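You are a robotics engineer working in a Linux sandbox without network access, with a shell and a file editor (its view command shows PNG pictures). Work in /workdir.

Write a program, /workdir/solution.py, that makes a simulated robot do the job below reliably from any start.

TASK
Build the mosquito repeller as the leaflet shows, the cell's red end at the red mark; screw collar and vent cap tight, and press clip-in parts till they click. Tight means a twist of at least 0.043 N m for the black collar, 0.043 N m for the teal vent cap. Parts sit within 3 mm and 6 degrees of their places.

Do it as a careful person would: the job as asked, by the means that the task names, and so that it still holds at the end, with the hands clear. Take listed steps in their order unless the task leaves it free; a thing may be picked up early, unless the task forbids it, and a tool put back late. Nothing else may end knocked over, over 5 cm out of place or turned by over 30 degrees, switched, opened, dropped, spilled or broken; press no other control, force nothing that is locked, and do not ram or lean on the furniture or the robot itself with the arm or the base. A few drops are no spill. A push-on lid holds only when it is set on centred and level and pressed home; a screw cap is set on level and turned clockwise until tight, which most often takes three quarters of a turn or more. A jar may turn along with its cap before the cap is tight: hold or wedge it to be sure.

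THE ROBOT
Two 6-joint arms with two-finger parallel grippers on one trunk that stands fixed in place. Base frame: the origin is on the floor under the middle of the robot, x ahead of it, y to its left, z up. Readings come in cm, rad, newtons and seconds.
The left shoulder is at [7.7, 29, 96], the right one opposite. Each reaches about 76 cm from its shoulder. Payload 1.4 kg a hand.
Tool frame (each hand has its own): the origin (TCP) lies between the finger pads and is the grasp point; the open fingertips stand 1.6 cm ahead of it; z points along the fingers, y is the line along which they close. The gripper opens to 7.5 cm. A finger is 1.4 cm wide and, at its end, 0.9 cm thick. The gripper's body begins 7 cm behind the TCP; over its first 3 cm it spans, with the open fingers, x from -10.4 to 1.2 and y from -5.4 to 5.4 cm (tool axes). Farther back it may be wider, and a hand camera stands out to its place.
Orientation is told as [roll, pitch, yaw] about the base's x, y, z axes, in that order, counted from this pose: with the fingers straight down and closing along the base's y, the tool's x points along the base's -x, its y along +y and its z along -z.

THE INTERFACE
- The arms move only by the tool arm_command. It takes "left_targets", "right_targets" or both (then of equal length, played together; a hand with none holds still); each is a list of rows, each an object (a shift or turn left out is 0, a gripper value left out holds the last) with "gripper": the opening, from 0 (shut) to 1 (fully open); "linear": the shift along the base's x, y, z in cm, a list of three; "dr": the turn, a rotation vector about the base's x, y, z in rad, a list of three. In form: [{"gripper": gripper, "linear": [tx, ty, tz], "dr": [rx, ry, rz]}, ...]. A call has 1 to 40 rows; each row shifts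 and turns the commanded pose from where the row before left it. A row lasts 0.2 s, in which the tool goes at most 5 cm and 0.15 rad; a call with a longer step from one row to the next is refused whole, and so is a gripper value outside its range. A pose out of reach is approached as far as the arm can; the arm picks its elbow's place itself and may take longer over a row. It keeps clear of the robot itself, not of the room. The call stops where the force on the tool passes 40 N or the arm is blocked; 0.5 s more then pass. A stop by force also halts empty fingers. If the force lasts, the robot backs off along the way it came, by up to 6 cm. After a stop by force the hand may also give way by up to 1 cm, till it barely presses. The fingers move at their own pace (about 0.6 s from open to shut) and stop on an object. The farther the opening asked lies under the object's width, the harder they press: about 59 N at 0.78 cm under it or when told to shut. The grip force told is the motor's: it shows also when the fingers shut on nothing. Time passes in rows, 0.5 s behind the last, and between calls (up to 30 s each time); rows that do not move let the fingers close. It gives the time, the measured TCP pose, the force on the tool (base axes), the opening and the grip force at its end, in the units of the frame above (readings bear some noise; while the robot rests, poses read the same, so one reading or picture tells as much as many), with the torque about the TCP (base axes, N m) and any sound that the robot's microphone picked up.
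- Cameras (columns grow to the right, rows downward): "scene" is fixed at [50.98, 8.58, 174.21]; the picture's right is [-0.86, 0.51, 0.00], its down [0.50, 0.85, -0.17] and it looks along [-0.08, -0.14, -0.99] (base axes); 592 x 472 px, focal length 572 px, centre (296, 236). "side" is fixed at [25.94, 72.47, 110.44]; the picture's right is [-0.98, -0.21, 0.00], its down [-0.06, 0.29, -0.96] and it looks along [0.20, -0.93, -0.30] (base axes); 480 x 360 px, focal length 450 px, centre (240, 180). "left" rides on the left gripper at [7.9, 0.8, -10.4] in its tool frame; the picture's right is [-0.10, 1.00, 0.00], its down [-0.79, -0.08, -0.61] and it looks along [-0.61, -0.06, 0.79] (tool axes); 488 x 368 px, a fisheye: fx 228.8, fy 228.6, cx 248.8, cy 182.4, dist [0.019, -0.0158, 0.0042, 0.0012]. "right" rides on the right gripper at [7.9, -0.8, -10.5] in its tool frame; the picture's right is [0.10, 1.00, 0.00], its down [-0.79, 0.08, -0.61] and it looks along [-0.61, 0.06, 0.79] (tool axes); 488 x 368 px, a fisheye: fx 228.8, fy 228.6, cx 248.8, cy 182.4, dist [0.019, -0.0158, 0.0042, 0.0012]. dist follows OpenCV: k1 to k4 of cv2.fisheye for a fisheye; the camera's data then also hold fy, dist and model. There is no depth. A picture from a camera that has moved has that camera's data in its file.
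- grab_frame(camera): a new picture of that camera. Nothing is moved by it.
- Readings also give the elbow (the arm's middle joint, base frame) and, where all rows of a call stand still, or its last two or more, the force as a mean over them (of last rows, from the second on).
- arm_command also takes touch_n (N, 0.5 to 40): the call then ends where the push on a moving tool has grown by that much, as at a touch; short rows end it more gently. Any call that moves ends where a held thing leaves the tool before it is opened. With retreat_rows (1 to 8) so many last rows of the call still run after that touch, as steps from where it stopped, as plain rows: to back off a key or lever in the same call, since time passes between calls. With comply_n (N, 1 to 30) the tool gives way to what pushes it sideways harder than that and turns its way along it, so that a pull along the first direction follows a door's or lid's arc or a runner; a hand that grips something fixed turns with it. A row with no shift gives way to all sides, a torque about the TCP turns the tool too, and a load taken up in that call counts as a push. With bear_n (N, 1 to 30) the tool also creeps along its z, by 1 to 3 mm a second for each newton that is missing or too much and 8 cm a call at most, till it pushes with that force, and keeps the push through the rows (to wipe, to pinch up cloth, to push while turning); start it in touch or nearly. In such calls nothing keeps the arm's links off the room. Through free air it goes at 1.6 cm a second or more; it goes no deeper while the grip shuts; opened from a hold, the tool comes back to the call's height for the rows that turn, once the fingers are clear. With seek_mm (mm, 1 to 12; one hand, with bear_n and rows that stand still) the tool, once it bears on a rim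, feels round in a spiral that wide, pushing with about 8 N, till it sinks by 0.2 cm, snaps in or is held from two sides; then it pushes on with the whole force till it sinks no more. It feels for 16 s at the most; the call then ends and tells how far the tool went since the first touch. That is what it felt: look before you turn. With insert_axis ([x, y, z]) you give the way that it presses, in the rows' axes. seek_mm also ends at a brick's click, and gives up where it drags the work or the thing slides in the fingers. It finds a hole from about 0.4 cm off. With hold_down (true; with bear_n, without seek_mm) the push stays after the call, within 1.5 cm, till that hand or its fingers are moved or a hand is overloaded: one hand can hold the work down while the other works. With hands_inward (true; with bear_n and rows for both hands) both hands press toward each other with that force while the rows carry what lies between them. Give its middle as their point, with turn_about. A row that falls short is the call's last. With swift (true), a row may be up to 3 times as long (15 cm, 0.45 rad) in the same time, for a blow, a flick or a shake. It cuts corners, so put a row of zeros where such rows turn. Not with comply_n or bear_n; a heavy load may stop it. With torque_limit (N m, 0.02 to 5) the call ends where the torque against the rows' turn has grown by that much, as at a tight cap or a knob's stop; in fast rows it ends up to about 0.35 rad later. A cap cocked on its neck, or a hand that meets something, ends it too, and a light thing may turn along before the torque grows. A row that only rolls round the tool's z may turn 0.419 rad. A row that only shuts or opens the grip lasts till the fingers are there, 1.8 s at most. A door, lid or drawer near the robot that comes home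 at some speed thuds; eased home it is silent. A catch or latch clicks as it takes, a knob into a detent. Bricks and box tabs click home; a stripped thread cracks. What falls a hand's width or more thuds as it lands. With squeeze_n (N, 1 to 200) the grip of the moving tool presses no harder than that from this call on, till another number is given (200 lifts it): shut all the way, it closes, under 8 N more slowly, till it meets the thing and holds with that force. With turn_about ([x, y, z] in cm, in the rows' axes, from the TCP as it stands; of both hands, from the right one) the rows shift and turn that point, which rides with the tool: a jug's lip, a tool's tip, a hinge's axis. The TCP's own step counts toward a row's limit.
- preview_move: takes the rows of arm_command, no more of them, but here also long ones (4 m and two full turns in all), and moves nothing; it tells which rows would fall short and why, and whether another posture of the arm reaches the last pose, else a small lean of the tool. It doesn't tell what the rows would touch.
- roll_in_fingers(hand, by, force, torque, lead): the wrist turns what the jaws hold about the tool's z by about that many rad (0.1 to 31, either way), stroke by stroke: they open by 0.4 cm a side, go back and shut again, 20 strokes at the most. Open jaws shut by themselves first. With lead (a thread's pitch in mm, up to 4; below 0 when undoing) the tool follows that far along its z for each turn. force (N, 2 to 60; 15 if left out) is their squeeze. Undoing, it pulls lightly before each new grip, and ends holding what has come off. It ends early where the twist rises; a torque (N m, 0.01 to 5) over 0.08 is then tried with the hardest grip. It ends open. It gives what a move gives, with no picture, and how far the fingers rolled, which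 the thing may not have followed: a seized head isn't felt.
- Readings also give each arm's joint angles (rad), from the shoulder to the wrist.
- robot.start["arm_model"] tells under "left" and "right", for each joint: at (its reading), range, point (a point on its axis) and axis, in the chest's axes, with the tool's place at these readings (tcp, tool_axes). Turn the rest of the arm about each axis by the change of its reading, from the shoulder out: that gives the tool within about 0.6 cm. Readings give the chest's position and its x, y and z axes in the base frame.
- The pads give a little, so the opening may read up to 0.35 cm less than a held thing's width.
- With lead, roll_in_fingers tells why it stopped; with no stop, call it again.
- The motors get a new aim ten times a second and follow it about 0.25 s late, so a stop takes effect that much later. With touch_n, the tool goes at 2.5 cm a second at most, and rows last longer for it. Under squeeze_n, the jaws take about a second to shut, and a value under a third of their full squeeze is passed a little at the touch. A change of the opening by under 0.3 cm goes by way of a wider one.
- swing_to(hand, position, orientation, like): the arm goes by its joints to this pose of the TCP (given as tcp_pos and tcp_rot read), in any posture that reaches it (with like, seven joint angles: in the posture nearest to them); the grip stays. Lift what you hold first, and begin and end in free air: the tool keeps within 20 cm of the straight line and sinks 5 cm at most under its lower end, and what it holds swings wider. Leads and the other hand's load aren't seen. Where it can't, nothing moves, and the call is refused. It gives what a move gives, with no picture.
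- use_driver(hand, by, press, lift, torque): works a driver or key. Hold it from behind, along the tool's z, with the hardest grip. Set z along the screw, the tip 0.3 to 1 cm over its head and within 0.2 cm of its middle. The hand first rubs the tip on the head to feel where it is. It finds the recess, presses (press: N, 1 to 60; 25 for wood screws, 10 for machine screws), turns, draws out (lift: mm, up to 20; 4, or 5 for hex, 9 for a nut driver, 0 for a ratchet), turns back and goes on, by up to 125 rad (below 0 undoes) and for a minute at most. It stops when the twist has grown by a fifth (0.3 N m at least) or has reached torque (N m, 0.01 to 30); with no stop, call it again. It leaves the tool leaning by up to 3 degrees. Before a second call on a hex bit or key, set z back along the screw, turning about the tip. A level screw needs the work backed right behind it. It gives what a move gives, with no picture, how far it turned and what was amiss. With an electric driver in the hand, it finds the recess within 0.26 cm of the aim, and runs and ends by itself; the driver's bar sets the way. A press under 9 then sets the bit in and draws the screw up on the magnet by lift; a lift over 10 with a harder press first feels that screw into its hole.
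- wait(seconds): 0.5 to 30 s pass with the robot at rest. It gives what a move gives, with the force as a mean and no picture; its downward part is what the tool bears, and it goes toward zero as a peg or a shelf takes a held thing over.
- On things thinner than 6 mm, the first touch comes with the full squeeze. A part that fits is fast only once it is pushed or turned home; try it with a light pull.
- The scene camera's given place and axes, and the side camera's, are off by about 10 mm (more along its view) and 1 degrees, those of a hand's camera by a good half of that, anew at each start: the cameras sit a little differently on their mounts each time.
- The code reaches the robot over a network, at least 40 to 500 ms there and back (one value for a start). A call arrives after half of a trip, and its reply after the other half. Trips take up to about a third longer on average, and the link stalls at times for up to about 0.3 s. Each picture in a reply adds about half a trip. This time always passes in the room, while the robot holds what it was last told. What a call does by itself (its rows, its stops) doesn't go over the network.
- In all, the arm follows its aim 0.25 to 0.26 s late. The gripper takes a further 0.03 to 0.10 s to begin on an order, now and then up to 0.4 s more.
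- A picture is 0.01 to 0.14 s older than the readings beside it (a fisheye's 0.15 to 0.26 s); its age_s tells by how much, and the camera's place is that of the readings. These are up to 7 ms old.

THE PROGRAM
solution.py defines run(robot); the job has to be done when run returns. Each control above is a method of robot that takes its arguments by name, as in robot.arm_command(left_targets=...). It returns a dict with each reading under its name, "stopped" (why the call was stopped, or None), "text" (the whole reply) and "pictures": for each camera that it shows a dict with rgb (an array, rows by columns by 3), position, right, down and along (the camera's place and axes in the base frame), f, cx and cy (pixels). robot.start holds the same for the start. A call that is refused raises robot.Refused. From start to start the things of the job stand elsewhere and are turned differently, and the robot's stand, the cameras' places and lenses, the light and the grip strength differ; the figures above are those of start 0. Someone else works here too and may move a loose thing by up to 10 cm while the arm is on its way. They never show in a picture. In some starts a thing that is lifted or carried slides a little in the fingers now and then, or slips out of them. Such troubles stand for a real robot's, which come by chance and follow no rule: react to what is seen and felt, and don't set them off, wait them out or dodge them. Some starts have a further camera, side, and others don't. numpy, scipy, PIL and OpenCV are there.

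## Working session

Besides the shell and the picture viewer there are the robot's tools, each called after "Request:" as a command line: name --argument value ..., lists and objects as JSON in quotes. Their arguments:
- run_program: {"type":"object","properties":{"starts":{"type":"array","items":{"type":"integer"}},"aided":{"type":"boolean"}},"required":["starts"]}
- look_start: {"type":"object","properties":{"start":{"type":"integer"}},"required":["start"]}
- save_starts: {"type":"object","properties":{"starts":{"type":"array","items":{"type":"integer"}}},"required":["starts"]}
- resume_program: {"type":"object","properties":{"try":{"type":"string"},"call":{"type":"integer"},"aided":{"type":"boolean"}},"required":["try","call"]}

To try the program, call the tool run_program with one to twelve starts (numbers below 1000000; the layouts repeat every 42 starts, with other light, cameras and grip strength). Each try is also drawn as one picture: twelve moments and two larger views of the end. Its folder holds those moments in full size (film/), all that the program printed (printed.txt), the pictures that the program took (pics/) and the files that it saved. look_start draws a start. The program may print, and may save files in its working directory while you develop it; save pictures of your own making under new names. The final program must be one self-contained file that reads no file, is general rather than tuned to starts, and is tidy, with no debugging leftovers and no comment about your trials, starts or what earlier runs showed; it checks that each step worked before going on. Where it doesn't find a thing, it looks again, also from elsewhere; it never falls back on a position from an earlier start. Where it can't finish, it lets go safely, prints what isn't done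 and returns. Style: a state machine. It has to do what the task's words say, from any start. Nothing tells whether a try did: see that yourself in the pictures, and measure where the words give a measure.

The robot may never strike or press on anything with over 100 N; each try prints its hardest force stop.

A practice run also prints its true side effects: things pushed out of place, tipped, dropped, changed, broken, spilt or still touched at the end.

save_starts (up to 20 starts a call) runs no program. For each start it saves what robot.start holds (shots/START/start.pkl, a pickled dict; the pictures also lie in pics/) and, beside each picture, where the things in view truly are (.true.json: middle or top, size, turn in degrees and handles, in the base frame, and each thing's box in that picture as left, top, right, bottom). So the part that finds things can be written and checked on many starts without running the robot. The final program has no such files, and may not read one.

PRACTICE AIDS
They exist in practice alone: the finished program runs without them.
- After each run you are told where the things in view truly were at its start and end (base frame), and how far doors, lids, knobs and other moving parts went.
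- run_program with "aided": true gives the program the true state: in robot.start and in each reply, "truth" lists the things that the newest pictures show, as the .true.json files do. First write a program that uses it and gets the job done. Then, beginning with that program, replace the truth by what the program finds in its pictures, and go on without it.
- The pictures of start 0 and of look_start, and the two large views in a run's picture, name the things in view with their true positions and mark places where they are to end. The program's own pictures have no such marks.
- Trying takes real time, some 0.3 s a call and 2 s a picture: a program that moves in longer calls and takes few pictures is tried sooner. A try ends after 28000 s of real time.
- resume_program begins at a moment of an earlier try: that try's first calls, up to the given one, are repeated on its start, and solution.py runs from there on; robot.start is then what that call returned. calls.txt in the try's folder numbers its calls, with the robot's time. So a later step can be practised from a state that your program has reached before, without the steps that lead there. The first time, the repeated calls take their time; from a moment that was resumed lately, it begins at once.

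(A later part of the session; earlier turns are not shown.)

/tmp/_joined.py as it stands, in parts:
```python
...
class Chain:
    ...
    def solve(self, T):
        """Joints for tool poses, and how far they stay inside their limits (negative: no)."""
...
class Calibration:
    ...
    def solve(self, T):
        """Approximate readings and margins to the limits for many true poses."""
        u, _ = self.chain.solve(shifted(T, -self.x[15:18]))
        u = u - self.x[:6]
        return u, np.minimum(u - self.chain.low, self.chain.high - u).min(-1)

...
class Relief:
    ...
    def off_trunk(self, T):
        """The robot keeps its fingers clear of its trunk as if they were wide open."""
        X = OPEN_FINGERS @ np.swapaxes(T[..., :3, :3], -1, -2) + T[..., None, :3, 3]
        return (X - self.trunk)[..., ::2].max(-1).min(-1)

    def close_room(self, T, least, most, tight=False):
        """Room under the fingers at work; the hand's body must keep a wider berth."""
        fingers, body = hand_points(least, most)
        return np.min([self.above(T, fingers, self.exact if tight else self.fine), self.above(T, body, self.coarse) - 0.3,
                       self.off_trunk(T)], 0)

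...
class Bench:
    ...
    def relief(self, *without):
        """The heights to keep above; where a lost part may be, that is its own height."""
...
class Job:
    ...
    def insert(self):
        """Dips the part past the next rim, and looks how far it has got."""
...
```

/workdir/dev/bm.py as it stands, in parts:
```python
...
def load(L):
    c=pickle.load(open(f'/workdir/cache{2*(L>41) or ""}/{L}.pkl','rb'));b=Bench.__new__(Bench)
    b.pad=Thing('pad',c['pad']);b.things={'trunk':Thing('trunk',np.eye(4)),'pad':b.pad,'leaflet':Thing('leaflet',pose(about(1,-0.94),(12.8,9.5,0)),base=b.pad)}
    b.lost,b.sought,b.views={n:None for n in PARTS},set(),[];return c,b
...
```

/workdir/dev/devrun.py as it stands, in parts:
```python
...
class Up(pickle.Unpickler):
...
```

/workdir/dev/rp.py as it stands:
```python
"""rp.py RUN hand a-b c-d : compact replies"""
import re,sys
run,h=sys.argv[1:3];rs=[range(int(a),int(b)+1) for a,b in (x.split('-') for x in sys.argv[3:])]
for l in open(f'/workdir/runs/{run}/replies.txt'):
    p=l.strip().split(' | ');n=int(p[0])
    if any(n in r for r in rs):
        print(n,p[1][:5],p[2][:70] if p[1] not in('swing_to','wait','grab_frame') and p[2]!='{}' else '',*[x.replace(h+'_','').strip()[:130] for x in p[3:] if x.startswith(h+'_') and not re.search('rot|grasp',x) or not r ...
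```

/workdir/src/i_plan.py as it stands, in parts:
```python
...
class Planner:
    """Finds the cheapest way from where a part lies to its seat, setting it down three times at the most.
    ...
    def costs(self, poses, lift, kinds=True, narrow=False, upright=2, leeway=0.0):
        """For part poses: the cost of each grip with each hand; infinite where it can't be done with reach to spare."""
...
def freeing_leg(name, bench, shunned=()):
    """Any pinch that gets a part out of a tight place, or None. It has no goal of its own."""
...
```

```bash
cd /workdir && python3 dev/sm.py 046 916 | head -70; cat dev/devrun.py | head -120
```

```text
== 916 L34
?cover | cell#33: rs lF !stopped in row 1 (left <left arm did not get through: stopped in row 1 (left hand): > lF !stopped in row 1 (left <left arm did not get through: stopped in row 1 (left hand): > <CLEAR #98> | button#104: lfree !stopped in row 1 (left <left arm did not get through: stopped in row 1 (left hand): > | cell#129: lF !stopped in row 1 (left <left arm did not get through: stopped in row 1 (left hand): > <CLEAR #149> | holder#156: rfree <fingers missed wick holder> | cell#187: ls !stopped in row 1 (left <left arm did not get through: stopped in row 1 (left hand): > <SKIP cell> ?cover | cover#209: rfree <fingers missed cell cover> <no grip takes cell cover to its place>*5 <SKIP cover> | lens#288: rs26 rs30 rs rs30 rF C^ C <lamp lens can't be put in from this side> P !right hand out of reach, <right arm did not get through: out of reach> P !right hand out of reach, <right arm did not get through: out of reach> P !right hand out of reach, <right arm did not get through: out of reach> P !right hand out of reach, <right arm did not get through: out of reach> P !right hand out of reach, <right arm did not get through: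 out of reach> aside <SKIP lens> | button#562: rF <fingers missed button cap> rF <fingers missed button cap> <CLEAR #623> | cell#629: rfree aside | button#658: rF P +snap R | refill#706: lF R noloc | holder#766: lF P C~ P +snap R | collar#831: lF <collar can't be put in from this side> aside lF <collar can't be put in from this side> screw R noloc*2 | wick#974: lF C C~ R noloc <wick is not home yet> ?wick*2 <wick is not where it was> ?wick*2 noloc ?wick <no grip takes wick to its place> ?wick <no grip takes wick to its place> ?wick <no grip takes wick to its place> noloc ?wick ls33 <fingers missed wick> <SKIP wick> | shell#1162: lF <no longer in its place: wick> ?wick*3 <LIMIT>
"""dev wrapper: logging, checkpoints, picture records"""
import os,sys
os.environ['OMP_NUM_THREADS']=os.environ['OPENBLAS_NUM_THREADS']='1'
import lib,re,traceback,json
from lib import *
class Rob:
    def __init__(s,r,n=0): s.r=r;s.n=n;s.start=r.start;s.Refused=r.Refused;s.truth={};s.clock=0;s.note(r.start)
    def note(s,rep):
        s.clock=rep.get('clock',s.clock);s.last=rep
        t=rep.get('truth')
        if t:
            for x in (t['things'] if isinstance(t,dict) else t):
                if x['name'] in SHORT: s.truth[SHORT[x['name']]]=x
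    def __getattr__(s,k):
        f=getattr(s.r,k)
        def g(**a):
            rep=f(**a);s.n+=k!='preview_move';s.note(rep);print(s.n,k,{x:y for x,y in a.items() if 'targets' not in x},*[l for l in rep['text'].splitlines() if not re.match('chest|(left|right)_(elbow|joint)|truth',l)],sep=' | ',file=CALLS,flush=True)
            extra=[l for l in rep['text'].splitlines() if re.search('sound|heard|click|thud|crack|short|reach|clear',l,re.I) and 'seek' not in a]
            if extra or rep.get('stopped') and 'torque' not in rep['stopped']: P('   !!',(rep.get('stopped') or '').split('; the comm')[0],*extra)
            return rep
        return g
def P(*a): print(*[f'{x:.2f}' if isinstance(x,(float,np.floating)) else x for x in a],file=LOG,flush=True)
QUIET=False;LIMIT=1500
MM=np.array([10,10,10,57.3,57.3,57.3])
def f1(v): return '['+' '.join('%.1f'%x for x in v)+']'
def record(view,things,tag,at,size):
    im=cv2.hconcat([closeup(view,at,size,240),closeup(view,at,size,240,things)]);cv2.imwrite(f'L{ROB.n:04d}_{tag}.png',im[...,::-1])
def closeup(v,X,size,n=260,things=()):
    z=unit(X-v.eye);r=unit(np.cross(z,EZ));dn=np.cross(z,r);a,b=np.meshgrid(*[np.linspace(-size,size,n)]*2)
    uv=v.project(X+a[...,None]*r+b[...,None]*dn).astype(np.float32);im=cv2.remap(v.image,uv,None,cv2.INTER_CUBIC)
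    im=(255*np.clip(im/np.percentile(im,99.5),0,1)**.8).astype(np.uint8)
    for t in things:
        Q=v.contour(t,things)[0]-v.eye;Q=Q*(norm(X-v.eye)/(Q@z))[:,None]
        for p in Q: cv2.circle(im,tuple(np.round((np.array([p@r,p@dn])/size+1)/2*(n-1)*16).astype(int)),10,(255,0,255),-1,cv2.LINE_AA,4)
    return im
def true_rel(name,ref='foot'):
    t,f=ROB.truth.get(name),ROB.truth.get(ref)
    if not t or not f: return ''
    d=(np.array(t['centre'])-f['centre'])@about(2,np.radians(f['yaw']));return f"TRUE {name} rel {d[0]:.2f} {d[1]:.2f} z{t['foot_top_z'][0]-75:.1f}-{t['foot_top_z'][1]-75:.1f} t{t['tilt']} y{wrap(t['yaw']-f['yaw'],360):.0f}"
_look=Bench.look
_snap=Hand.snap
def snap(hand):
    v=_snap(hand)
    if BENCH is not None:
        keep=BENCH.views;BENCH.views=[]
        Pk(open(f'K{ROB.n:04d}.pkl','wb')).dump((BENCH,hand.name,LOOKING,pack(ROB.last['pictures'][hand.name]),ROB.truth));BENCH.views=keep
    return v
Hand.snap=snap;BENCH=ROB=None
def replay(f):
    """bench, hand, name, truth; hand.snap gives the recorded picture"""
    b,h,name,pic,tr=Up(open(f,'rb')).load();hand=b.hands[h=='right'];pic=unpack(pic);hand.snap=lambda:hand.view_of(pic);return b,hand,name,tr
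def look(b,hand,name=None):
    global BENCH,LOOKING
    BENCH,LOOKING=b,name
    e=hand.tool;t0=b.things[name].T if name in b.things else None;h0=hand.held.T if hand.held else None
    v=_look(b,hand,name);o=[f'  #{ROB.n} look {hand.name[0]}','' if b.views and b.views[-1] is v else 'NOLOC',f1(gap(hand.tool,e)*MM)]
    things=b.scene
    if name in b.things: t=b.things[name];o+=[name,t.rating,f1(gap(t.T,t0)*MM)];at,size=t.middle,min(t.shape.radius,4)+1
    if hand.held:
        o+=['held',hand.held.rating,f1(gap(hand.held.T,h0)*MM)];w=Thing(hand.held.name,v.T@inverse(hand.mount)@hand.held.T);things=things+[w];at,size=w.middle-.5*EZ,w.shape.radius+1
    if name in b.things or hand.held:
        u=copy(v);u.free=hand.view_of(ROB.last['pictures'][hand.name]).free if 'pictures' in ROB.last and ROB.last['pictures'] else v.free;record(u,things,name or 'held',at,size)
    if not QUIET or 'NOLOC' in o: P(*o)
    return v
Bench.look=look
_search=Bench.search
def search(b,name,grid):
    t=_search(b,name,grid);tr=ROB.truth.get(name);e='';bad=False
    if t and tr and 'pad' in ROB.truth: e=f1((t.middle-b.pad.middle-tr['centre']+ROB.truth['pad']['centre'])*10)+f" tilt {np.degrees(np.arccos(np.clip(t.T[2,2],-1,1))):.0f}/{tr['tilt']} yaw {np.degrees(np.arctan2(t.T[1,0],t.T[0,0])):.0f}/{tr['yaw']}"
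    if e: bad=norm(t.middle-b.pad.middle-tr['centre']+ROB.truth['pad']['centre'])>.3 or abs(np.degrees(np.arccos(np.clip(t.T[2,2],-1,1)))-tr['tilt'])>8 or (PARTS[name].turns and abs(wrap(np.degrees(np.arctan2(t.T[1,0],t.T[0,0]))-tr['yaw'],360/PARTS[name].turns))>6 and tr['tilt']<30)
    if not QUIET or not t or t.rating<.5 or bad: P('  search',name,t and t.rating,e)
    return t
Bench.search=search
_measure=Bench.measure
def measure(b,name,views):
    t,e=_measure(b,name,views);P('  seen',name,len(views),t.rating,'rise',e,true_rel(name)[10+len(name):]);return t,e
Bench.measure=measure
_follow=Arm.follow
def follow(h,path,opening=None,free=True,ease=True,**k):
    u=h.u[5]
    try: _follow(h,path,opening,free,ease,**k)
    except Stopped as e:
        if not ease: TW.append('%.1f:STOP'%(u-h.u[5]))
        raise
    if not ease: TW.append('%.1f:%.2f'%(u-h.u[5],h.twist))
Arm.follow=follow;TW=[]
_rub=Arm.rub
def rub(h,point):
    p0=apply(h.tool,point);tr=[];send=h.send
    def s(*a,**k): send(*a,**k);tr.append(f1((apply(h.tool,point)-p0)*10).replace(' ',','))
    h.send=s
    try: r=_rub(h,point)
    finally: del h.send
    P('  rub',int(r),len(tr),*tr);return r
Arm.rub=rub
_nudge=Arm.nudge
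def nudge(h,step,free=True):
    u=h.u;sd=h.cal.side.copy();_nudge(h,step,free);print(ROB.n,h.name[0],int(free),*np.round(np.r_[step*1000,(h.u-u)*1000,sd],1),file=NUDGES,flush=True)
Arm.nudge=nudge;NUDGES=open('/dev/null','w')
lib.print=P;LOG=sys.stdout
class Pk(pickle.Pickler):
    def persistent_id(s,o):
        if isinstance(o,Rob): return 'rob'
        if isinstance(o,Shape): return next((k for k,v in SHAPES.items() if v is o),None)
class Up(pickle.Unpickler):
    def find_class(s,m,n): return (ROB.Refused if ROB else Exception) if n=='Refused' else super().find_class(m,n)
    def persistent_load(s,k): return ROB if k=='rob' else SHAPES[k]
def checkpoint(job,state):
    import gzip
    b=job.bench;keep=b.views;b.views=[]
    try: Pk(open(f'ck{ROB.n:04d}.pkl','wb')).dump((job,state.__name__,ROB.n,ROB.truth))
    except Exception as e: os.remove(f'ck{ROB.n:04d}.pkl')
    b.views=keep
def begin(robot,resume=None):
    global LOG,CALLS,ROB,NUDGES
    NUDGES=open('nudges.txt','w')
    LOG=open('log.txt','w');CALLS=open('replies.txt','w');ROB=Rob(robot)
    if resume:
        job,state,ROB.n,ROB.truth=Up(open(resume,'rb')).load();return job,getattr(job,state)
    job=Job(ROB);return job,job.survey
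```

```bash
cd /workdir && cat src/e_room.py; grep -n "cover\|no grip" runs/046_start916/log.txt | tail -50 | cut -c1-220
```

```text
# ---------------------------------------------------------------- room for the hands

def finger_side(z):
    """A finger's least x and its thickness, at z in the tool frame."""
    return (np.interp(z, [-5.2, -4.6, -3.7, -2.5, 0.1, 1.6], [-10, -8, -6, -4.5, -1.8, -0.6]),
            np.interp(z, [-7, -4.9, -1.2, 1.6], [2.6, 2.2, 0.9, 0.9]))


def hand_points(least, most):
    """Points that the fingers' ends sweep between two openings, and points on the rest of the hand and its line of sight."""
    def level(z, xs, ys):
        back, thick = finger_side(z)
        return product(np.linspace(back, 0.6, xs), np.outer([-1, 1], np.linspace(least / 2, most / 2 + thick, ys)).flat, [z])

    ends = [point for z, xs in ((1.6, 3), (0.8, 3), (-0.4, 3), (-1.6, 4), (-2.7, 5)) for point in level(z, xs, 3)]
    ends += [point for z in (1.35, 1.1, 0.5, 0.2, -0.1, -0.7, -1, -1.3, -2, -2.35) for point in level(z, 1, 3)]
    rest = [*(point for z in (-3.7, -4.5, -5.2) for point in level(z, 4, 2)),
            *product(np.linspace(-10.4, 1.2, 6), np.linspace(-5.4, 5.4, 6), [-7]),
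            *product([-10.4, 1.2], np.linspace(-5.4, 5.4, 5), [-10]),
            *[(x, y, z) for x, z in ((3, -10.6), (5.5, -10.6), (8, -10.2), (10.3, -10.6)) for y in (-2, 0, 2)],
            *np.outer([0.55, 0.75], [7.9, 0, -10.4]),
            *product([-9, 0], [-4, 0, 4], [-13, -16, -19, -22, -25])]
    return np.array(ends), np.array(rest)


OPEN_FINGERS = np.array([(x, side * (Arm.OPEN / 2 + finger_side(z)[1]), z) for z in (1.6, -1.2, -3, -5)
                         for x in (finger_side(z)[0], 0.6) for side in (-1, 1)])


class Relief:
    """Height maps of the table and what stands on it, grown by a fine and a coarse margin."""

    CELL, ORIGIN, SIZE = 0.125, np.array([5.0, -70.0]), (640, 1120)

    def __init__(self, things, blanket=0.0):
        top = np.full(self.SIZE, TABLE + blanket, np.float32)
        x, y = (self.ORIGIN[k] + self.CELL * np.arange(self.SIZE[k]) for k in range(2))
        for thing in things:
            if thing.name == "trunk":
                self.trunk = apply(thing.T, thing.shape.corners).max(0) + [0.3, 0, 0.7]
            if thing.name == "pad":
                ahead, aside = x - thing.middle[0], y - thing.middle[1]
                leaflet = np.outer(np.clip((ahead - 12) * 1.45, 0, 28), np.abs(aside - 9.5) < 22.5)
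                top = np.maximum(top, (TABLE + leaflet).astype(np.float32))
            for hull in thing.shape.hulls if thing.name != "leaflet" else ():
                X = apply(thing.T, hull)
                outline = cv2.convexHull(((X[:, :2] - self.ORIGIN) / self.CELL * 16).astype(np.int32)[:, ::-1])
                inside = cv2.fillConvexPoly(np.zeros(self.SIZE, np.uint8), outline, 1, shift=4) > 0
                top[inside] = np.maximum(top[inside], X[:, 2].max())
        self.exact = top
        self.fine, self.coarse = (cv2.dilate(top, cv2.getStructuringElement(cv2.MORPH_ELLIPSE, (n, n))) for n in (5, 19))

    def height(self, X, top):
        i = np.clip(np.rint((X[..., :2] - self.ORIGIN) / self.CELL).astype(int), 0, np.array(self.SIZE) - 1)
        return top[i[..., 0], i[..., 1]]

    def above(self, T, points, top):
        X = points @ np.swapaxes(T[..., :3, :3], -1, -2) + T[..., None, :3, 3]
        return (X[..., 2] - self.height(X, top)).min(-1)

    def off_trunk(self, T):
        """The robot keeps its fingers clear of its trunk as if they were wide open."""
        X = OPEN_FINGERS @ np.swapaxes(T[..., :3, :3], -1, -2) + T[..., None, :3, 3]
        return (X - self.trunk)[..., ::2].max(-1).min(-1)

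    def close_room(self, T, least, most, tight=False):
        """Room under the fingers at work; the hand's body must keep a wider berth."""
        fingers, body = hand_points(least, most)
        return np.min([self.above(T, fingers, self.exact if tight else self.fine), self.above(T, body, self.coarse) - 0.3,
                       self.off_trunk(T)], 0)

    def widest_opening(self, T, width):
        """How far the fingers can open around a thing of this width."""
        openings = np.minimum(width + np.array([2.4, 1.6, 1.1, 0.7, 0.5]), Arm.OPEN)
        return next((opening for opening in openings if self.close_room(T, width, opening + 0.3) > 0), openings[-1])

    def wide_room(self, T, opening, load=()):
        """Room under the hand and its load when under way."""
        points = np.vstack([*hand_points(opening, opening), np.reshape(load, (-1, 3))])
        return np.minimum(self.above(T, points, self.coarse), self.off_trunk(T) + 0.8)
2:  search cover 0.75 [-0.0 0.1 -2.5] tilt 26/42 yaw -179/-178.0
30:  search cover 1.15 [-0.7 -3.4 -1.4] tilt 34/37 yaw -177/-178.0
31:PICK #209 cover right free tilt=15 2.45
32:the fingers missed the cell cover
34:no grip takes the cell cover to its place
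36:no grip takes the cell cover to its place
38:no grip takes the cell cover to its place
40:no grip takes the cell cover to its place
42:no grip takes the cell cover to its place
44:SKIP cover
136:no grip takes the wick to its place
139:no grip takes the wick to its place
142:no grip takes the wick to its place
```

```bash
cd /workdir/dev && cat > _t.py <<'E'
import sys;sys.path.insert(0,'/workdir/dev')
from devrun import *
import time
job,state,n,truth=Up(open('/workdir/runs/046_start916/ck0256.pkl','rb')).load()
b=job.bench
print(state,n,job.todo[0])
for k,t in b.things.items():
    print(k,np.round(t.middle,1),np.round(t.T[:3,2],2),np.round(t.T[:3,0],2))
print(truth['cover'],truth['pad'])
r=b.relief('cover');print(r.trunk,[h.chain.base for h in b.hands])
for bold in (False,True):
    p=Planner('cover',b,bold)
    start=b.things['cover'].T
    c=p.costs(start[None],3.0,narrow=True)[:,0]
    print(bold,np.isfinite(c).sum((1,2)))
    T=start@p.grips[1::2].reshape(-1,4,4)
    ok=-T[:,2,2]>.45
    T=T[ok]
    for h in b.hands: print(h.name,'reach',(h.cal.solve(T)[1]>.05).sum(),len(T))
    print('trunk',(r.off_trunk(T)>0).sum(),'room',(r.close_room(T,2.7,3.2,True)>.03).sum())
    h=b.hands[1];good=(h.cal.solve(T)[1]>.05)
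    print((good&(r.off_trunk(T)>0)).sum(), (good&(r.close_room(T,2.7,3.2,True)>.03)).sum())
print(freeing_leg('cover',b))
E
OMP_NUM_THREADS=1 python3 _t.py; cd ..; sed -n 25,48p runs/046_start916/log.txt | cut -c1-200; ls runs/046_start916/L02[0-9]*; ls runs/046_start916/film
```

```text
recover 256 cover
trunk [ 3.5 -0.3 98. ] [0. 0. 1.] [1. 0. 0.]
pad [34.  -8.  75.7] [0. 0. 1.] [1. 0. 0.]
leaflet [56.6  1.5 88.3] [-0.81  0.    0.59] [0.59 0.   0.81]
foot [27.9 19.6 76.6] [-0.01 -0.01  1.  ] [-0.88 -0.48 -0.01]
shell [41.4  1.9 80.1] [0. 0. 1.] [ 0.  1. -0.]
cap [33.9  1.7 77.6] [-0. -0.  1.] [ 1.   -0.01  0.  ]
cover [ 21.  -25.2  75.9] [-0.34 -0.03  0.94] [-0.94 -0.06 -0.34]
refill [41.1 -6.2 79.1] [ 0. -0.  1.] [0.01 1.   0.  ]
ring [43.2 12.3 76.1] [-0. -0.  1.] [-0.43 -0.9  -0.  ]
collar [ 31.8 -10.9  77.5] [ 0. -0.  1.] [ 0.97 -0.26 -0.  ]
button [26.5 -6.2 76.6] [-0. -0.  1.] [ 0.98 -0.21  0.  ]
lens [ 34.1 -28.3  75.8] [-0. -0.  1.] [1. 0. 0.]
holder [26.4  1.8 76.5] [-0. -0.  1.] [ 0.96 -0.29  0.  ]
wick [ 41.2 -12.5  79.5] [-0. -0.  1.] [ 0.78 -0.62 -0.  ]
cell [27.9 -3.4 77.3] [1.   0.01 0.01] [ 0.01  0.   -1.  ]
{'name': 'teal cell cover', 'centre': [21.1, -25.0, 75.9], 'size': [2.7, 8.8, 1.9], 'yaw': -176.0, 'tilt': 22, 'foot_top_z': [74.5, 77.3]} {'name': 'grey parts pad', 'centre': [33.9, -7.7, 75.7], 'size': [29.0, 22.4, 1.4], 'yaw': -89.0, 'tilt': 0, 'foot_top_z': [75.0, 76.4]}
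[ 18.33  43.7  115.7 ] [array([ 5.99, 30.  ,  0.  ]), array([  5.99, -30.  ,   0.  ])]
False [0 0]
left reach 28 148
right reach 56 148
trunk 0 room 0
0 0
True [0 0]
left reach 156 846
right reach 326 846
trunk 0 room 0
0 0
None
PICK #187 cell left stop tilt=0 7.78
   !! stopped in row 1 (left hand): the held thing left the tool
the left arm did not get through: stopped in row 1 (left hand): the held thing left the tool; the commanded pose is now the measured one
RECOVER #198
SKIP cell
  search cover 1.15 [-0.7 -3.4 -1.4] tilt 34/37 yaw -177/-178.0
PICK #209 cover right free tilt=15 2.45
the fingers missed the cell cover
RECOVER #230
no grip takes the cell cover to its place
RECOVER #240
no grip takes the cell cover to its place
RECOVER #248
no grip takes the cell cover to its place
RECOVER #256
no grip takes the cell cover to its place
RECOVER #264
no grip takes the cell cover to its place
RECOVER #273
SKIP cover
PICK #288 lens right stop tilt=26 6.53
PICK #323 lens right stop tilt=30 8.62
PICK #364 lens right stop tilt=10 13.93
PICK #396 lens right stop tilt=30 8.37
runs/046_start916/L0212_cover.png
runs/046_start916/L0216_cover.png
runs/046_start916/L0292_lens.png
runs/046_start916/L0295_lens.png
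00_0s.png
01_52s.png
02_129s.png
03_270s.png
04_429s.png
05_662s.png
06_908s.png
07_1123s.png
08_1381s.png
09_1900s.png
10_2341s.png
11_2765s.png
```

```bash
cd /workdir && python3 dev/rp.py 046_start916 right 209-232 | cut -c1-200; for r in runs/04[0-5]_start* runs/03[5-9]_start*; do s=${r##*start}; if [ $((s%42)) = 34 ] || [ $((s%42)) = 27 ]; then echo $r; grep -n "cover" $r/log.txt | head -8 | cut -c1-150; fi; done; python3 -c "
import cv2
a=cv2.imread('runs/046_start916/L0212_cover.png');b=cv2.imread('runs/046_start916/L0216_cover.png');cv2.imwrite('v/a.png',cv2.vconcat([a,b]))"
```

```text
209 grab_  taken
210 arm_c  tcp_pos: [23.82, -26.36, 79.94] ft_force: [-1.5, -0.3, 1.0] ft_torque: [-0.01, 0.03, 0.05] gripper_width: 2.94
211 wait  tcp_pos: [23.82, -26.36, 79.94] ft_force: [-1.2, -0.5, 1.7] mean force: [-1.98, -0.47, 1.0] ft_torque: [0.03, 0.03, 0.01] gripper_width: 2.94
212 grab_  taken
213 arm_c  tcp_pos: [23.68, -26.52, 78.58] ft_force: [1.2, 0.8, 0.7] ft_torque: [0.02, 0.04, 0.0] gripper_width: 2.94
214 arm_c  tcp_pos: [23.93, -26.74, 77.35] ft_force: [-1.3, -0.4, 2.7] ft_torque: [0.03, 0.01, 0.0] gripper_width: 2.94
215 wait  tcp_pos: [23.91, -26.75, 77.33] ft_force: [-1.2, -0.1, 2.2] mean force: [-1.45, 0.26, 2.3] ft_torque: [-0.02, 0.05, -0.01] gripper_width: 2.94
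216 grab_  taken
217 arm_c  tcp_pos: [23.96, -26.91, 76.73] ft_force: [2.8, 1.3, 7.2] ft_torque: [0.09, 0.06, 0.01] gripper_width: 2.91
218 arm_c  tcp_pos: [23.93, -26.88, 76.72] ft_force: [1.3, -0.6, 9.6] ft_torque: [0.23, -0.03, -0.02] gripper_width: 2.91
219 arm_c  tcp_pos: [23.93, -26.88, 76.72] ft_force: [1.4, -0.8, 9.9] ft_torque: [0.25, -0.05, -0.05] gripper_width: 2.91
220 arm_c  tcp_pos: [23.93, -26.88, 76.72] ft_force: [0.0, -0.4, 9.1] ft_torque: [0.23, -0.09, 0.0] gripper_width: 2.91
221 arm_c  tcp_pos: [23.93, -26.89, 76.71] ft_force: [-0.4, -0.4, 9.4] ft_torque: [0.2, -0.06, -0.03] gripper_width: 2.91
222 arm_c {'squeeze_n': 40} tcp_pos: [23.92, -26.39, 76.5] ft_force: [0.0, 1.2, 8.6] mean force: [0.18, 0.55, 8.43] ft_torque: [0.13, -0.02, -0.01] gripper_width: 0.01
223 arm_c  tcp_pos: [24.1, -27.53, 76.85] ft_force: [2.1, -2.3, 1.8] mean force: [1.21, -2.05, 1.86] ft_torque: [-0.07, -0.08, 0.0] gripper_width: 2.98
224 arm_c  tcp_pos: [24.23, -27.47, 76.68] ft_force: [2.4, -2.4, 14.5] ft_torque: [0.35, -0.06, -0.13] gripper_width: 2.95
225 arm_c  tcp_pos: [24.28, -27.45, 76.74] ft_force: [0.3, -2.5, 10.9] ft_torque: [0.19, -0.05, -0.1] gripper_width: 2.95
226 arm_c {'squeeze_n': 40} tcp_pos: [24.25, -26.89, 76.44] ft_force: [0.8, 1.9, 9.5] mean force: [1.34, -0.32, 9.37] ft_torque: [0.09, -0.04, 0.03] gripper_width: 0.0
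227 arm_c  tcp_pos: [24.49, -27.89, 76.88] ft_force: [2.3, -2.0, 1.3] mean force: [1.58, -1.69, 2.0] ft_torque: [-0.05, -0.1, -0.02] gripper_width: 2.94
228 arm_c  tcp_pos: [24.54, -27.86, 76.9] ft_force: [-1.4, -4.9, 16.6] ft_torque: [0.96, -1.42, -0.17] gripper_width: 2.94
229 arm_c  tcp_pos: [24.61, -27.87, 77.39] ft_force: [-3.0, -5.5, 13.7] ft_torque: [0.78, -1.15, -0.28] gripper_width: 2.94
230 arm_c {'squeeze_n': 40} tcp_pos: [24.38, -27.57, 76.78] ft_force: [-1.3, -1.5, 5.6] mean force: [-1.37, -2.02, 8.51] ft_torque: [0.07, -0.38, 0.08] gripper_width: 0.0
231 arm_c  tcp_pos: [24.36, -27.57, 76.78] ft_force: [-0.6, -0.4, 6.4] mean force: [-0.72, -1.01, 6.03] ft_torque: [0.04, -0.4, 0.0] gripper_width: 0.0
232 arm_c  tcp_pos: [24.38, -28.3, 77.24] ft_force: [0.3, -2.2, 1.1] mean force: [1.02, -1.46, 1.09] ft_torque: [0.06, -0.08, -0.16] gripper_width: 2.98
runs/041_start699
runs/041_start706
1:  search cover 1.19 [0.4 0.0 0.3] tilt 34/42 yaw 1/-178.0
runs/042_start748
13:Not done: cell cover
runs/043_start790
2:  search cover 0.76 [-0.6 0.2 -2.5] tilt 26/42 yaw -179/-178.0
3:PICK #34 cover right free tilt=15 1.37
5:PICK #71 cover right free tilt=0 0.50
7:PICK #96 cover left free tilt=10 0.73
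9:PICK #128 cover right stop tilt=30 14.62
12:PICK #145 cover right stop tilt=30 14.64
13:  search cover 0.78 [-0.4 4.9 0.0] tilt 90/90 yaw 1/-180.0
14:  search cover 0.87 [-0.5 4.9 0.1] tilt 90/90 yaw 2/-180.0
runs/045_start867
9:PICK #133 cover right stop tilt=35 10.69
10:PICK #163 cover left final tilt=0 2.07
```

View /workdir/v/a.png

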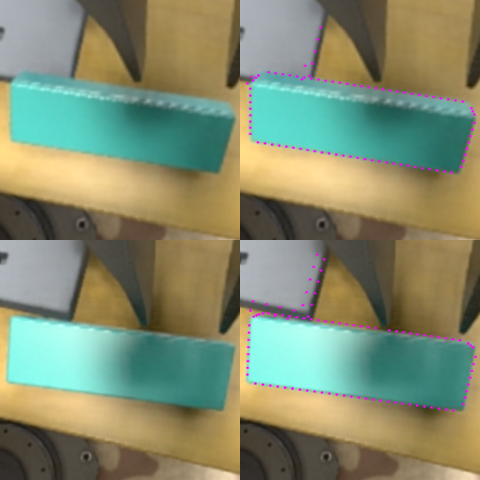

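```bash
cd /workdir && sed -n 118,299p src/b_arm.py; cat dev/ed.py
```

```text
        """Approximate readings and margins to the limits for many true poses."""
        u, _ = self.chain.solve(shifted(T, -self.x[15:18]))
        u = u - self.x[:6]
        return u, np.minimum(u - self.chain.low, self.chain.high - u).min(-1)

    def learn(self, F, prior, change, posterior):
        gain = self.P @ F.T @ np.linalg.inv(prior)
        self.x += gain @ change
        self.P -= gain @ (prior - posterior) @ gain.T


class Stopped(Trouble):
    """The robot has cut a move short."""


class Arm:
    """Moves one arm in joint space, leading each joint by its friction."""

    OPEN = 7.5
    LEVER = np.array([40, 35, 35, 24, 17, 6.0])
    FRICTION = np.array([6.4, 2.7, 14.5, 11.7, 11, 10.8]) / 1000
    FRICTION_PER_REACH = np.array([0, 0.52, 0, 0, 0, 0]) / 1000
    SAG = np.array([0, -3, -3, 0, 0, 0]) / 1000
    PULSES = (0.5, 1, 0.4, 1, 0.4, 1, 0.3, 0)
    STIFFNESS = np.array([80, 80, 80, 10, 10, 10.0])
    SHOULDER = np.eye(6)[1]

    def __init__(self, robot, name, sounds):
        self.robot, self.name, self.sounds = robot, name, sounds
        self.chain = Chain(robot.start["arm_model"][name], np.array(robot.start["chest position"]))
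        self.cal = Calibration(self.chain)
        self.trim, self.u = np.zeros((2, 6)), None
        self.read(robot.start)
        self.aim = self.u.copy()
        self.commanded = self.chain.forward(self.aim)

    def read(self, reply):
        self.reading = list(reply[self.name + "_joint angles"])
        u = self.chain.joints(self.reading)
        told = pose(Rotation.from_euler("xyz", reply[self.name + "_tcp_rot"]).as_matrix() @ DOWN, reply[self.name + "_tcp_pos"])
        weights = np.repeat([0.08, 1.3], 3)
        J = weights[:, None] * self.chain.jacobian(u)
        u += np.linalg.solve(J.T @ J + np.eye(6), J.T @ (weights * gap(told, self.chain.forward(u))))
        if self.u is not None:
            self.cal.follow(u - self.u)
        self.u, self.width = u, reply[self.name + "_gripper_width"]
        self.twist = reply[self.name + "_ft_torque"][2]
        for line in reply["text"].splitlines():
            if line.startswith("heard:"):
                self.sounds += line[6:].replace(",", " ").split()

    @property
    def tool(self):
        return self.cal.true_pose(self.u)

    def send(self, aims, opening=None, **options):
        """Runs one row for each joint aim, adding rows wherever a step would be too long."""
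        rows, last = [], self.commanded
        for aim in aims:
            aim = np.clip(aim, self.chain.low - [0, 0, 0.2, 0, 0, 0] + 0.005, self.chain.high - 0.005)
            d = gap(self.chain.forward(aim), last)
            n = int(max(norm(d[:3]) / 4.9, norm(d[3:]) / 0.147)) + 1
            rows += [d / n] * n
            last, self.aim = nudged(last, d), aim
        while rows:
            batch, rows = rows[:40], rows[40:]
            targets = [{"linear": d[:3].tolist(), "dr": d[3:].tolist()} for d in batch]
            if opening is not None:
                targets[0]["gripper"] = float(np.clip(opening / self.OPEN, 0, 1))
            reply = self.robot.arm_command(**{self.name + "_targets": targets}, **options)
            self.read(reply)
            if reply["stopped"] or "out of reach" in reply["text"]:
                self.resync()
                raise Stopped(f"the {self.name} arm did not get through: {reply['stopped'] or 'out of reach'}")
        self.commanded = last

    def resync(self):
        """A stop shifts the commanded pose; this sets it to where the arm stands."""
        self.aim = self.u.copy()
        self.commanded = T = self.chain.forward(self.aim)
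        try:
            self.read(self.robot.swing_to(hand=self.name, position=T[:3, 3].tolist(), like=self.reading,
                                          orientation=Rotation.from_matrix(T[:3, :3] @ DOWN).as_euler("xyz").tolist()))
        except self.robot.Refused:
            pass

    def led(self, u, heading):
        """The aim at which the joints slide to u (heading 1 or -1) or rest there (0)."""
        points = self.chain.frames(u)[1]
        friction = self.FRICTION + self.FRICTION_PER_REACH * norm((points[4] - points[1])[:2])
        return u + self.SAG + self.trim.mean(0) + heading * (friction + (self.trim[1] - self.trim[0]) / 2)

    def heading(self, step):
        return np.sign(step) * (np.abs(step) * self.LEVER > 0.012)

    def adapt(self, goal, heading):
        """A joint that fell short or went too far gets more or less lead the next time."""
        change = 0.2 * np.clip(goal - self.u, -0.006, 0.006)
        self.trim = np.clip(self.trim + change * np.array([heading < 0, heading > 0]), -0.004, 0.004)

    def follow(self, path, opening=None, free=True, ease=True, **options):
        """Passes through joint waypoints, one to a row; at the last it eases off or keeps up its pull."""
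        headings = self.heading(np.diff([self.u, *path], axis=0))
        aims = [self.led(u, heading) for u, heading in zip(path, headings)]
        moved = np.abs(path[-1] - self.u) > 0.01
        self.send([*aims, aims[-1], *[aims[-1], self.led(path[-1], 0.3 * headings[-1])] * ease], opening, **options)
        self.adapt(path[-1], headings[-1] * moved * free)

    def nudge(self, step, free=True):
        """A small true step. Short pulses beyond the friction move a joint more evenly than a steady pull.

        An arm that creeps sideways unbidden shows that the commanded pose has shifted.
        """
        side = np.clip(self.cal.side + step / (self.cal.PLAY + 0.001), -1, 1)
        step = step + 0.7 * (side - self.cal.side) * self.cal.x[6:12]
        heading = self.heading(step)
        goal = self.u + step * np.abs(heading)
        self.send([self.led(goal, share * heading) + 0.002 * share * heading for share in self.PULSES])
        self.adapt(goal, heading * free)
        if free and not heading[0] and abs(self.u[0] - goal[0]) > 0.004:
            self.trim[:, 0] = 0
            self.resync()

    def slopes(self, point):
        """How a point of the tool moves, and the tool turns, with each joint."""
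        return self.chain.jacobian(self.u, apply(self.chain.forward(self.u), point))

    def settle(self, T, point, within, tilt, above=(-0.08, 0.08), free=True):
        """Servoes a point of the tool to a range of heights above its place in pose T, from where a dip leads there.

        The shoulder and the wrist do this alone unless the tool would end up askew. Returns how far the point went.
        """
        start, fine, wanted = apply(self.tool, point), [1, 3, 4, 5], [0, 1, 2, 5]
        for _ in range(5):
            J = self.slopes(point)
            miss = np.r_[apply(T, point) - apply(self.tool, point), gap(T, self.tool)[3:]]
            step, rise = np.zeros(6), self.SHOULDER / J[2, 1]
            step[fine] = np.linalg.solve(J[np.ix_(wanted, fine)], miss[wanted])
            height, aside = -step[1] * J[2, 1], norm(J[:2, 3:] @ step[3:])
            if free and norm((miss - J @ step)[3:]) > tilt:
                step = np.linalg.solve(J, miss) + above[1] * rise if height > above[1] - 0.2 else (above[1] - height) * rise
            elif not above[0] < height < above[1]:
                step += np.mean(above) * rise
            elif aside > within or abs(step[5]) > 0.7 * tilt:
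                step[1] = 0
            else:
                break
            self.nudge(step, free and height > above[0] - 0.1)
        return norm((apply(self.tool, point) - start)[:2])

    def dip(self, depth, point):
        """Sinks by the shoulder alone: on a slant, but along a line that friction can't bend."""
        step = -depth / self.slopes(point)[2, 1] * self.SHOULDER
        self.send([self.led(self.u + share * step, self.heading(step)) for share in (0.2, 0.4, 0.6, 0.8, 1, 1)])

    def push(self, force, point):
        """Bears down with a point of the tool (N)."""
        J = self.slopes(point)
        aim = self.led(self.u, self.heading(np.linalg.solve(J, -np.eye(6)[2])) * [0, 1, 1, 0, 0, 0])
        aim -= J[2] * force / 100 / self.STIFFNESS
        self.send([self.aim + share * (aim - self.aim) for share in (0.25, 0.5, 0.75, 1, 1, 1)])

    def rub(self, point):
        """Slides a point of the tool to and fro under a light load, with a pull that adapts to the friction. True if it sinks in."""
        start, pull, joints = apply(self.tool, point), 0.6, [1, 3, 4]
        for k in range(8):
            here, J, step = apply(self.tool, point), self.slopes(point)[:3], np.zeros(6)
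            way = (start - here + (0.15 + 0.02 * k) * about(2, 2.6 * k)[:, 0]) * [1, 1, 0]
            step[joints] = np.linalg.solve(J[:, joints], way - 0.1 * EZ)
            aim = self.led(self.u + step, self.heading(step)) + (pull * unit(way) - 1.5 * EZ) @ J / 100 / self.STIFFNESS
            self.send([self.aim + share * (aim - self.aim) for share in (0.5, 0.8, 1, 1)])
            there = apply(self.tool, point)
            if there[2] < start[2] - 0.2:
                return True
            pull = np.clip(pull + 1.5 * (norm(way) - (there - here) @ unit(way)), 0, 2.5)
        return False

    def relax(self):
        self.send([self.led(self.u, 0)] * 2)

    def grip(self, opening, **options):
        self.send([self.aim], opening, **options)
def sub(p,*pairs):
    p='/workdir/src/'+p+'.py' if '/' not in p else p
    s=open(p).read()
    for a,b in pairs:
        assert s.count(a)==1,(p,a,s.count(a))
        s=s.replace(a,b)
    open(p,'w').write(s)
def between(p,a,b,new):
    p='/workdir/src/'+p+'.py' if '/' not in p else p
    s=open(p).read();i=s.index(a);j=s.index(b,i) if b else len(s);open(p,'w').write(s[:i]+new+s[j:])
```

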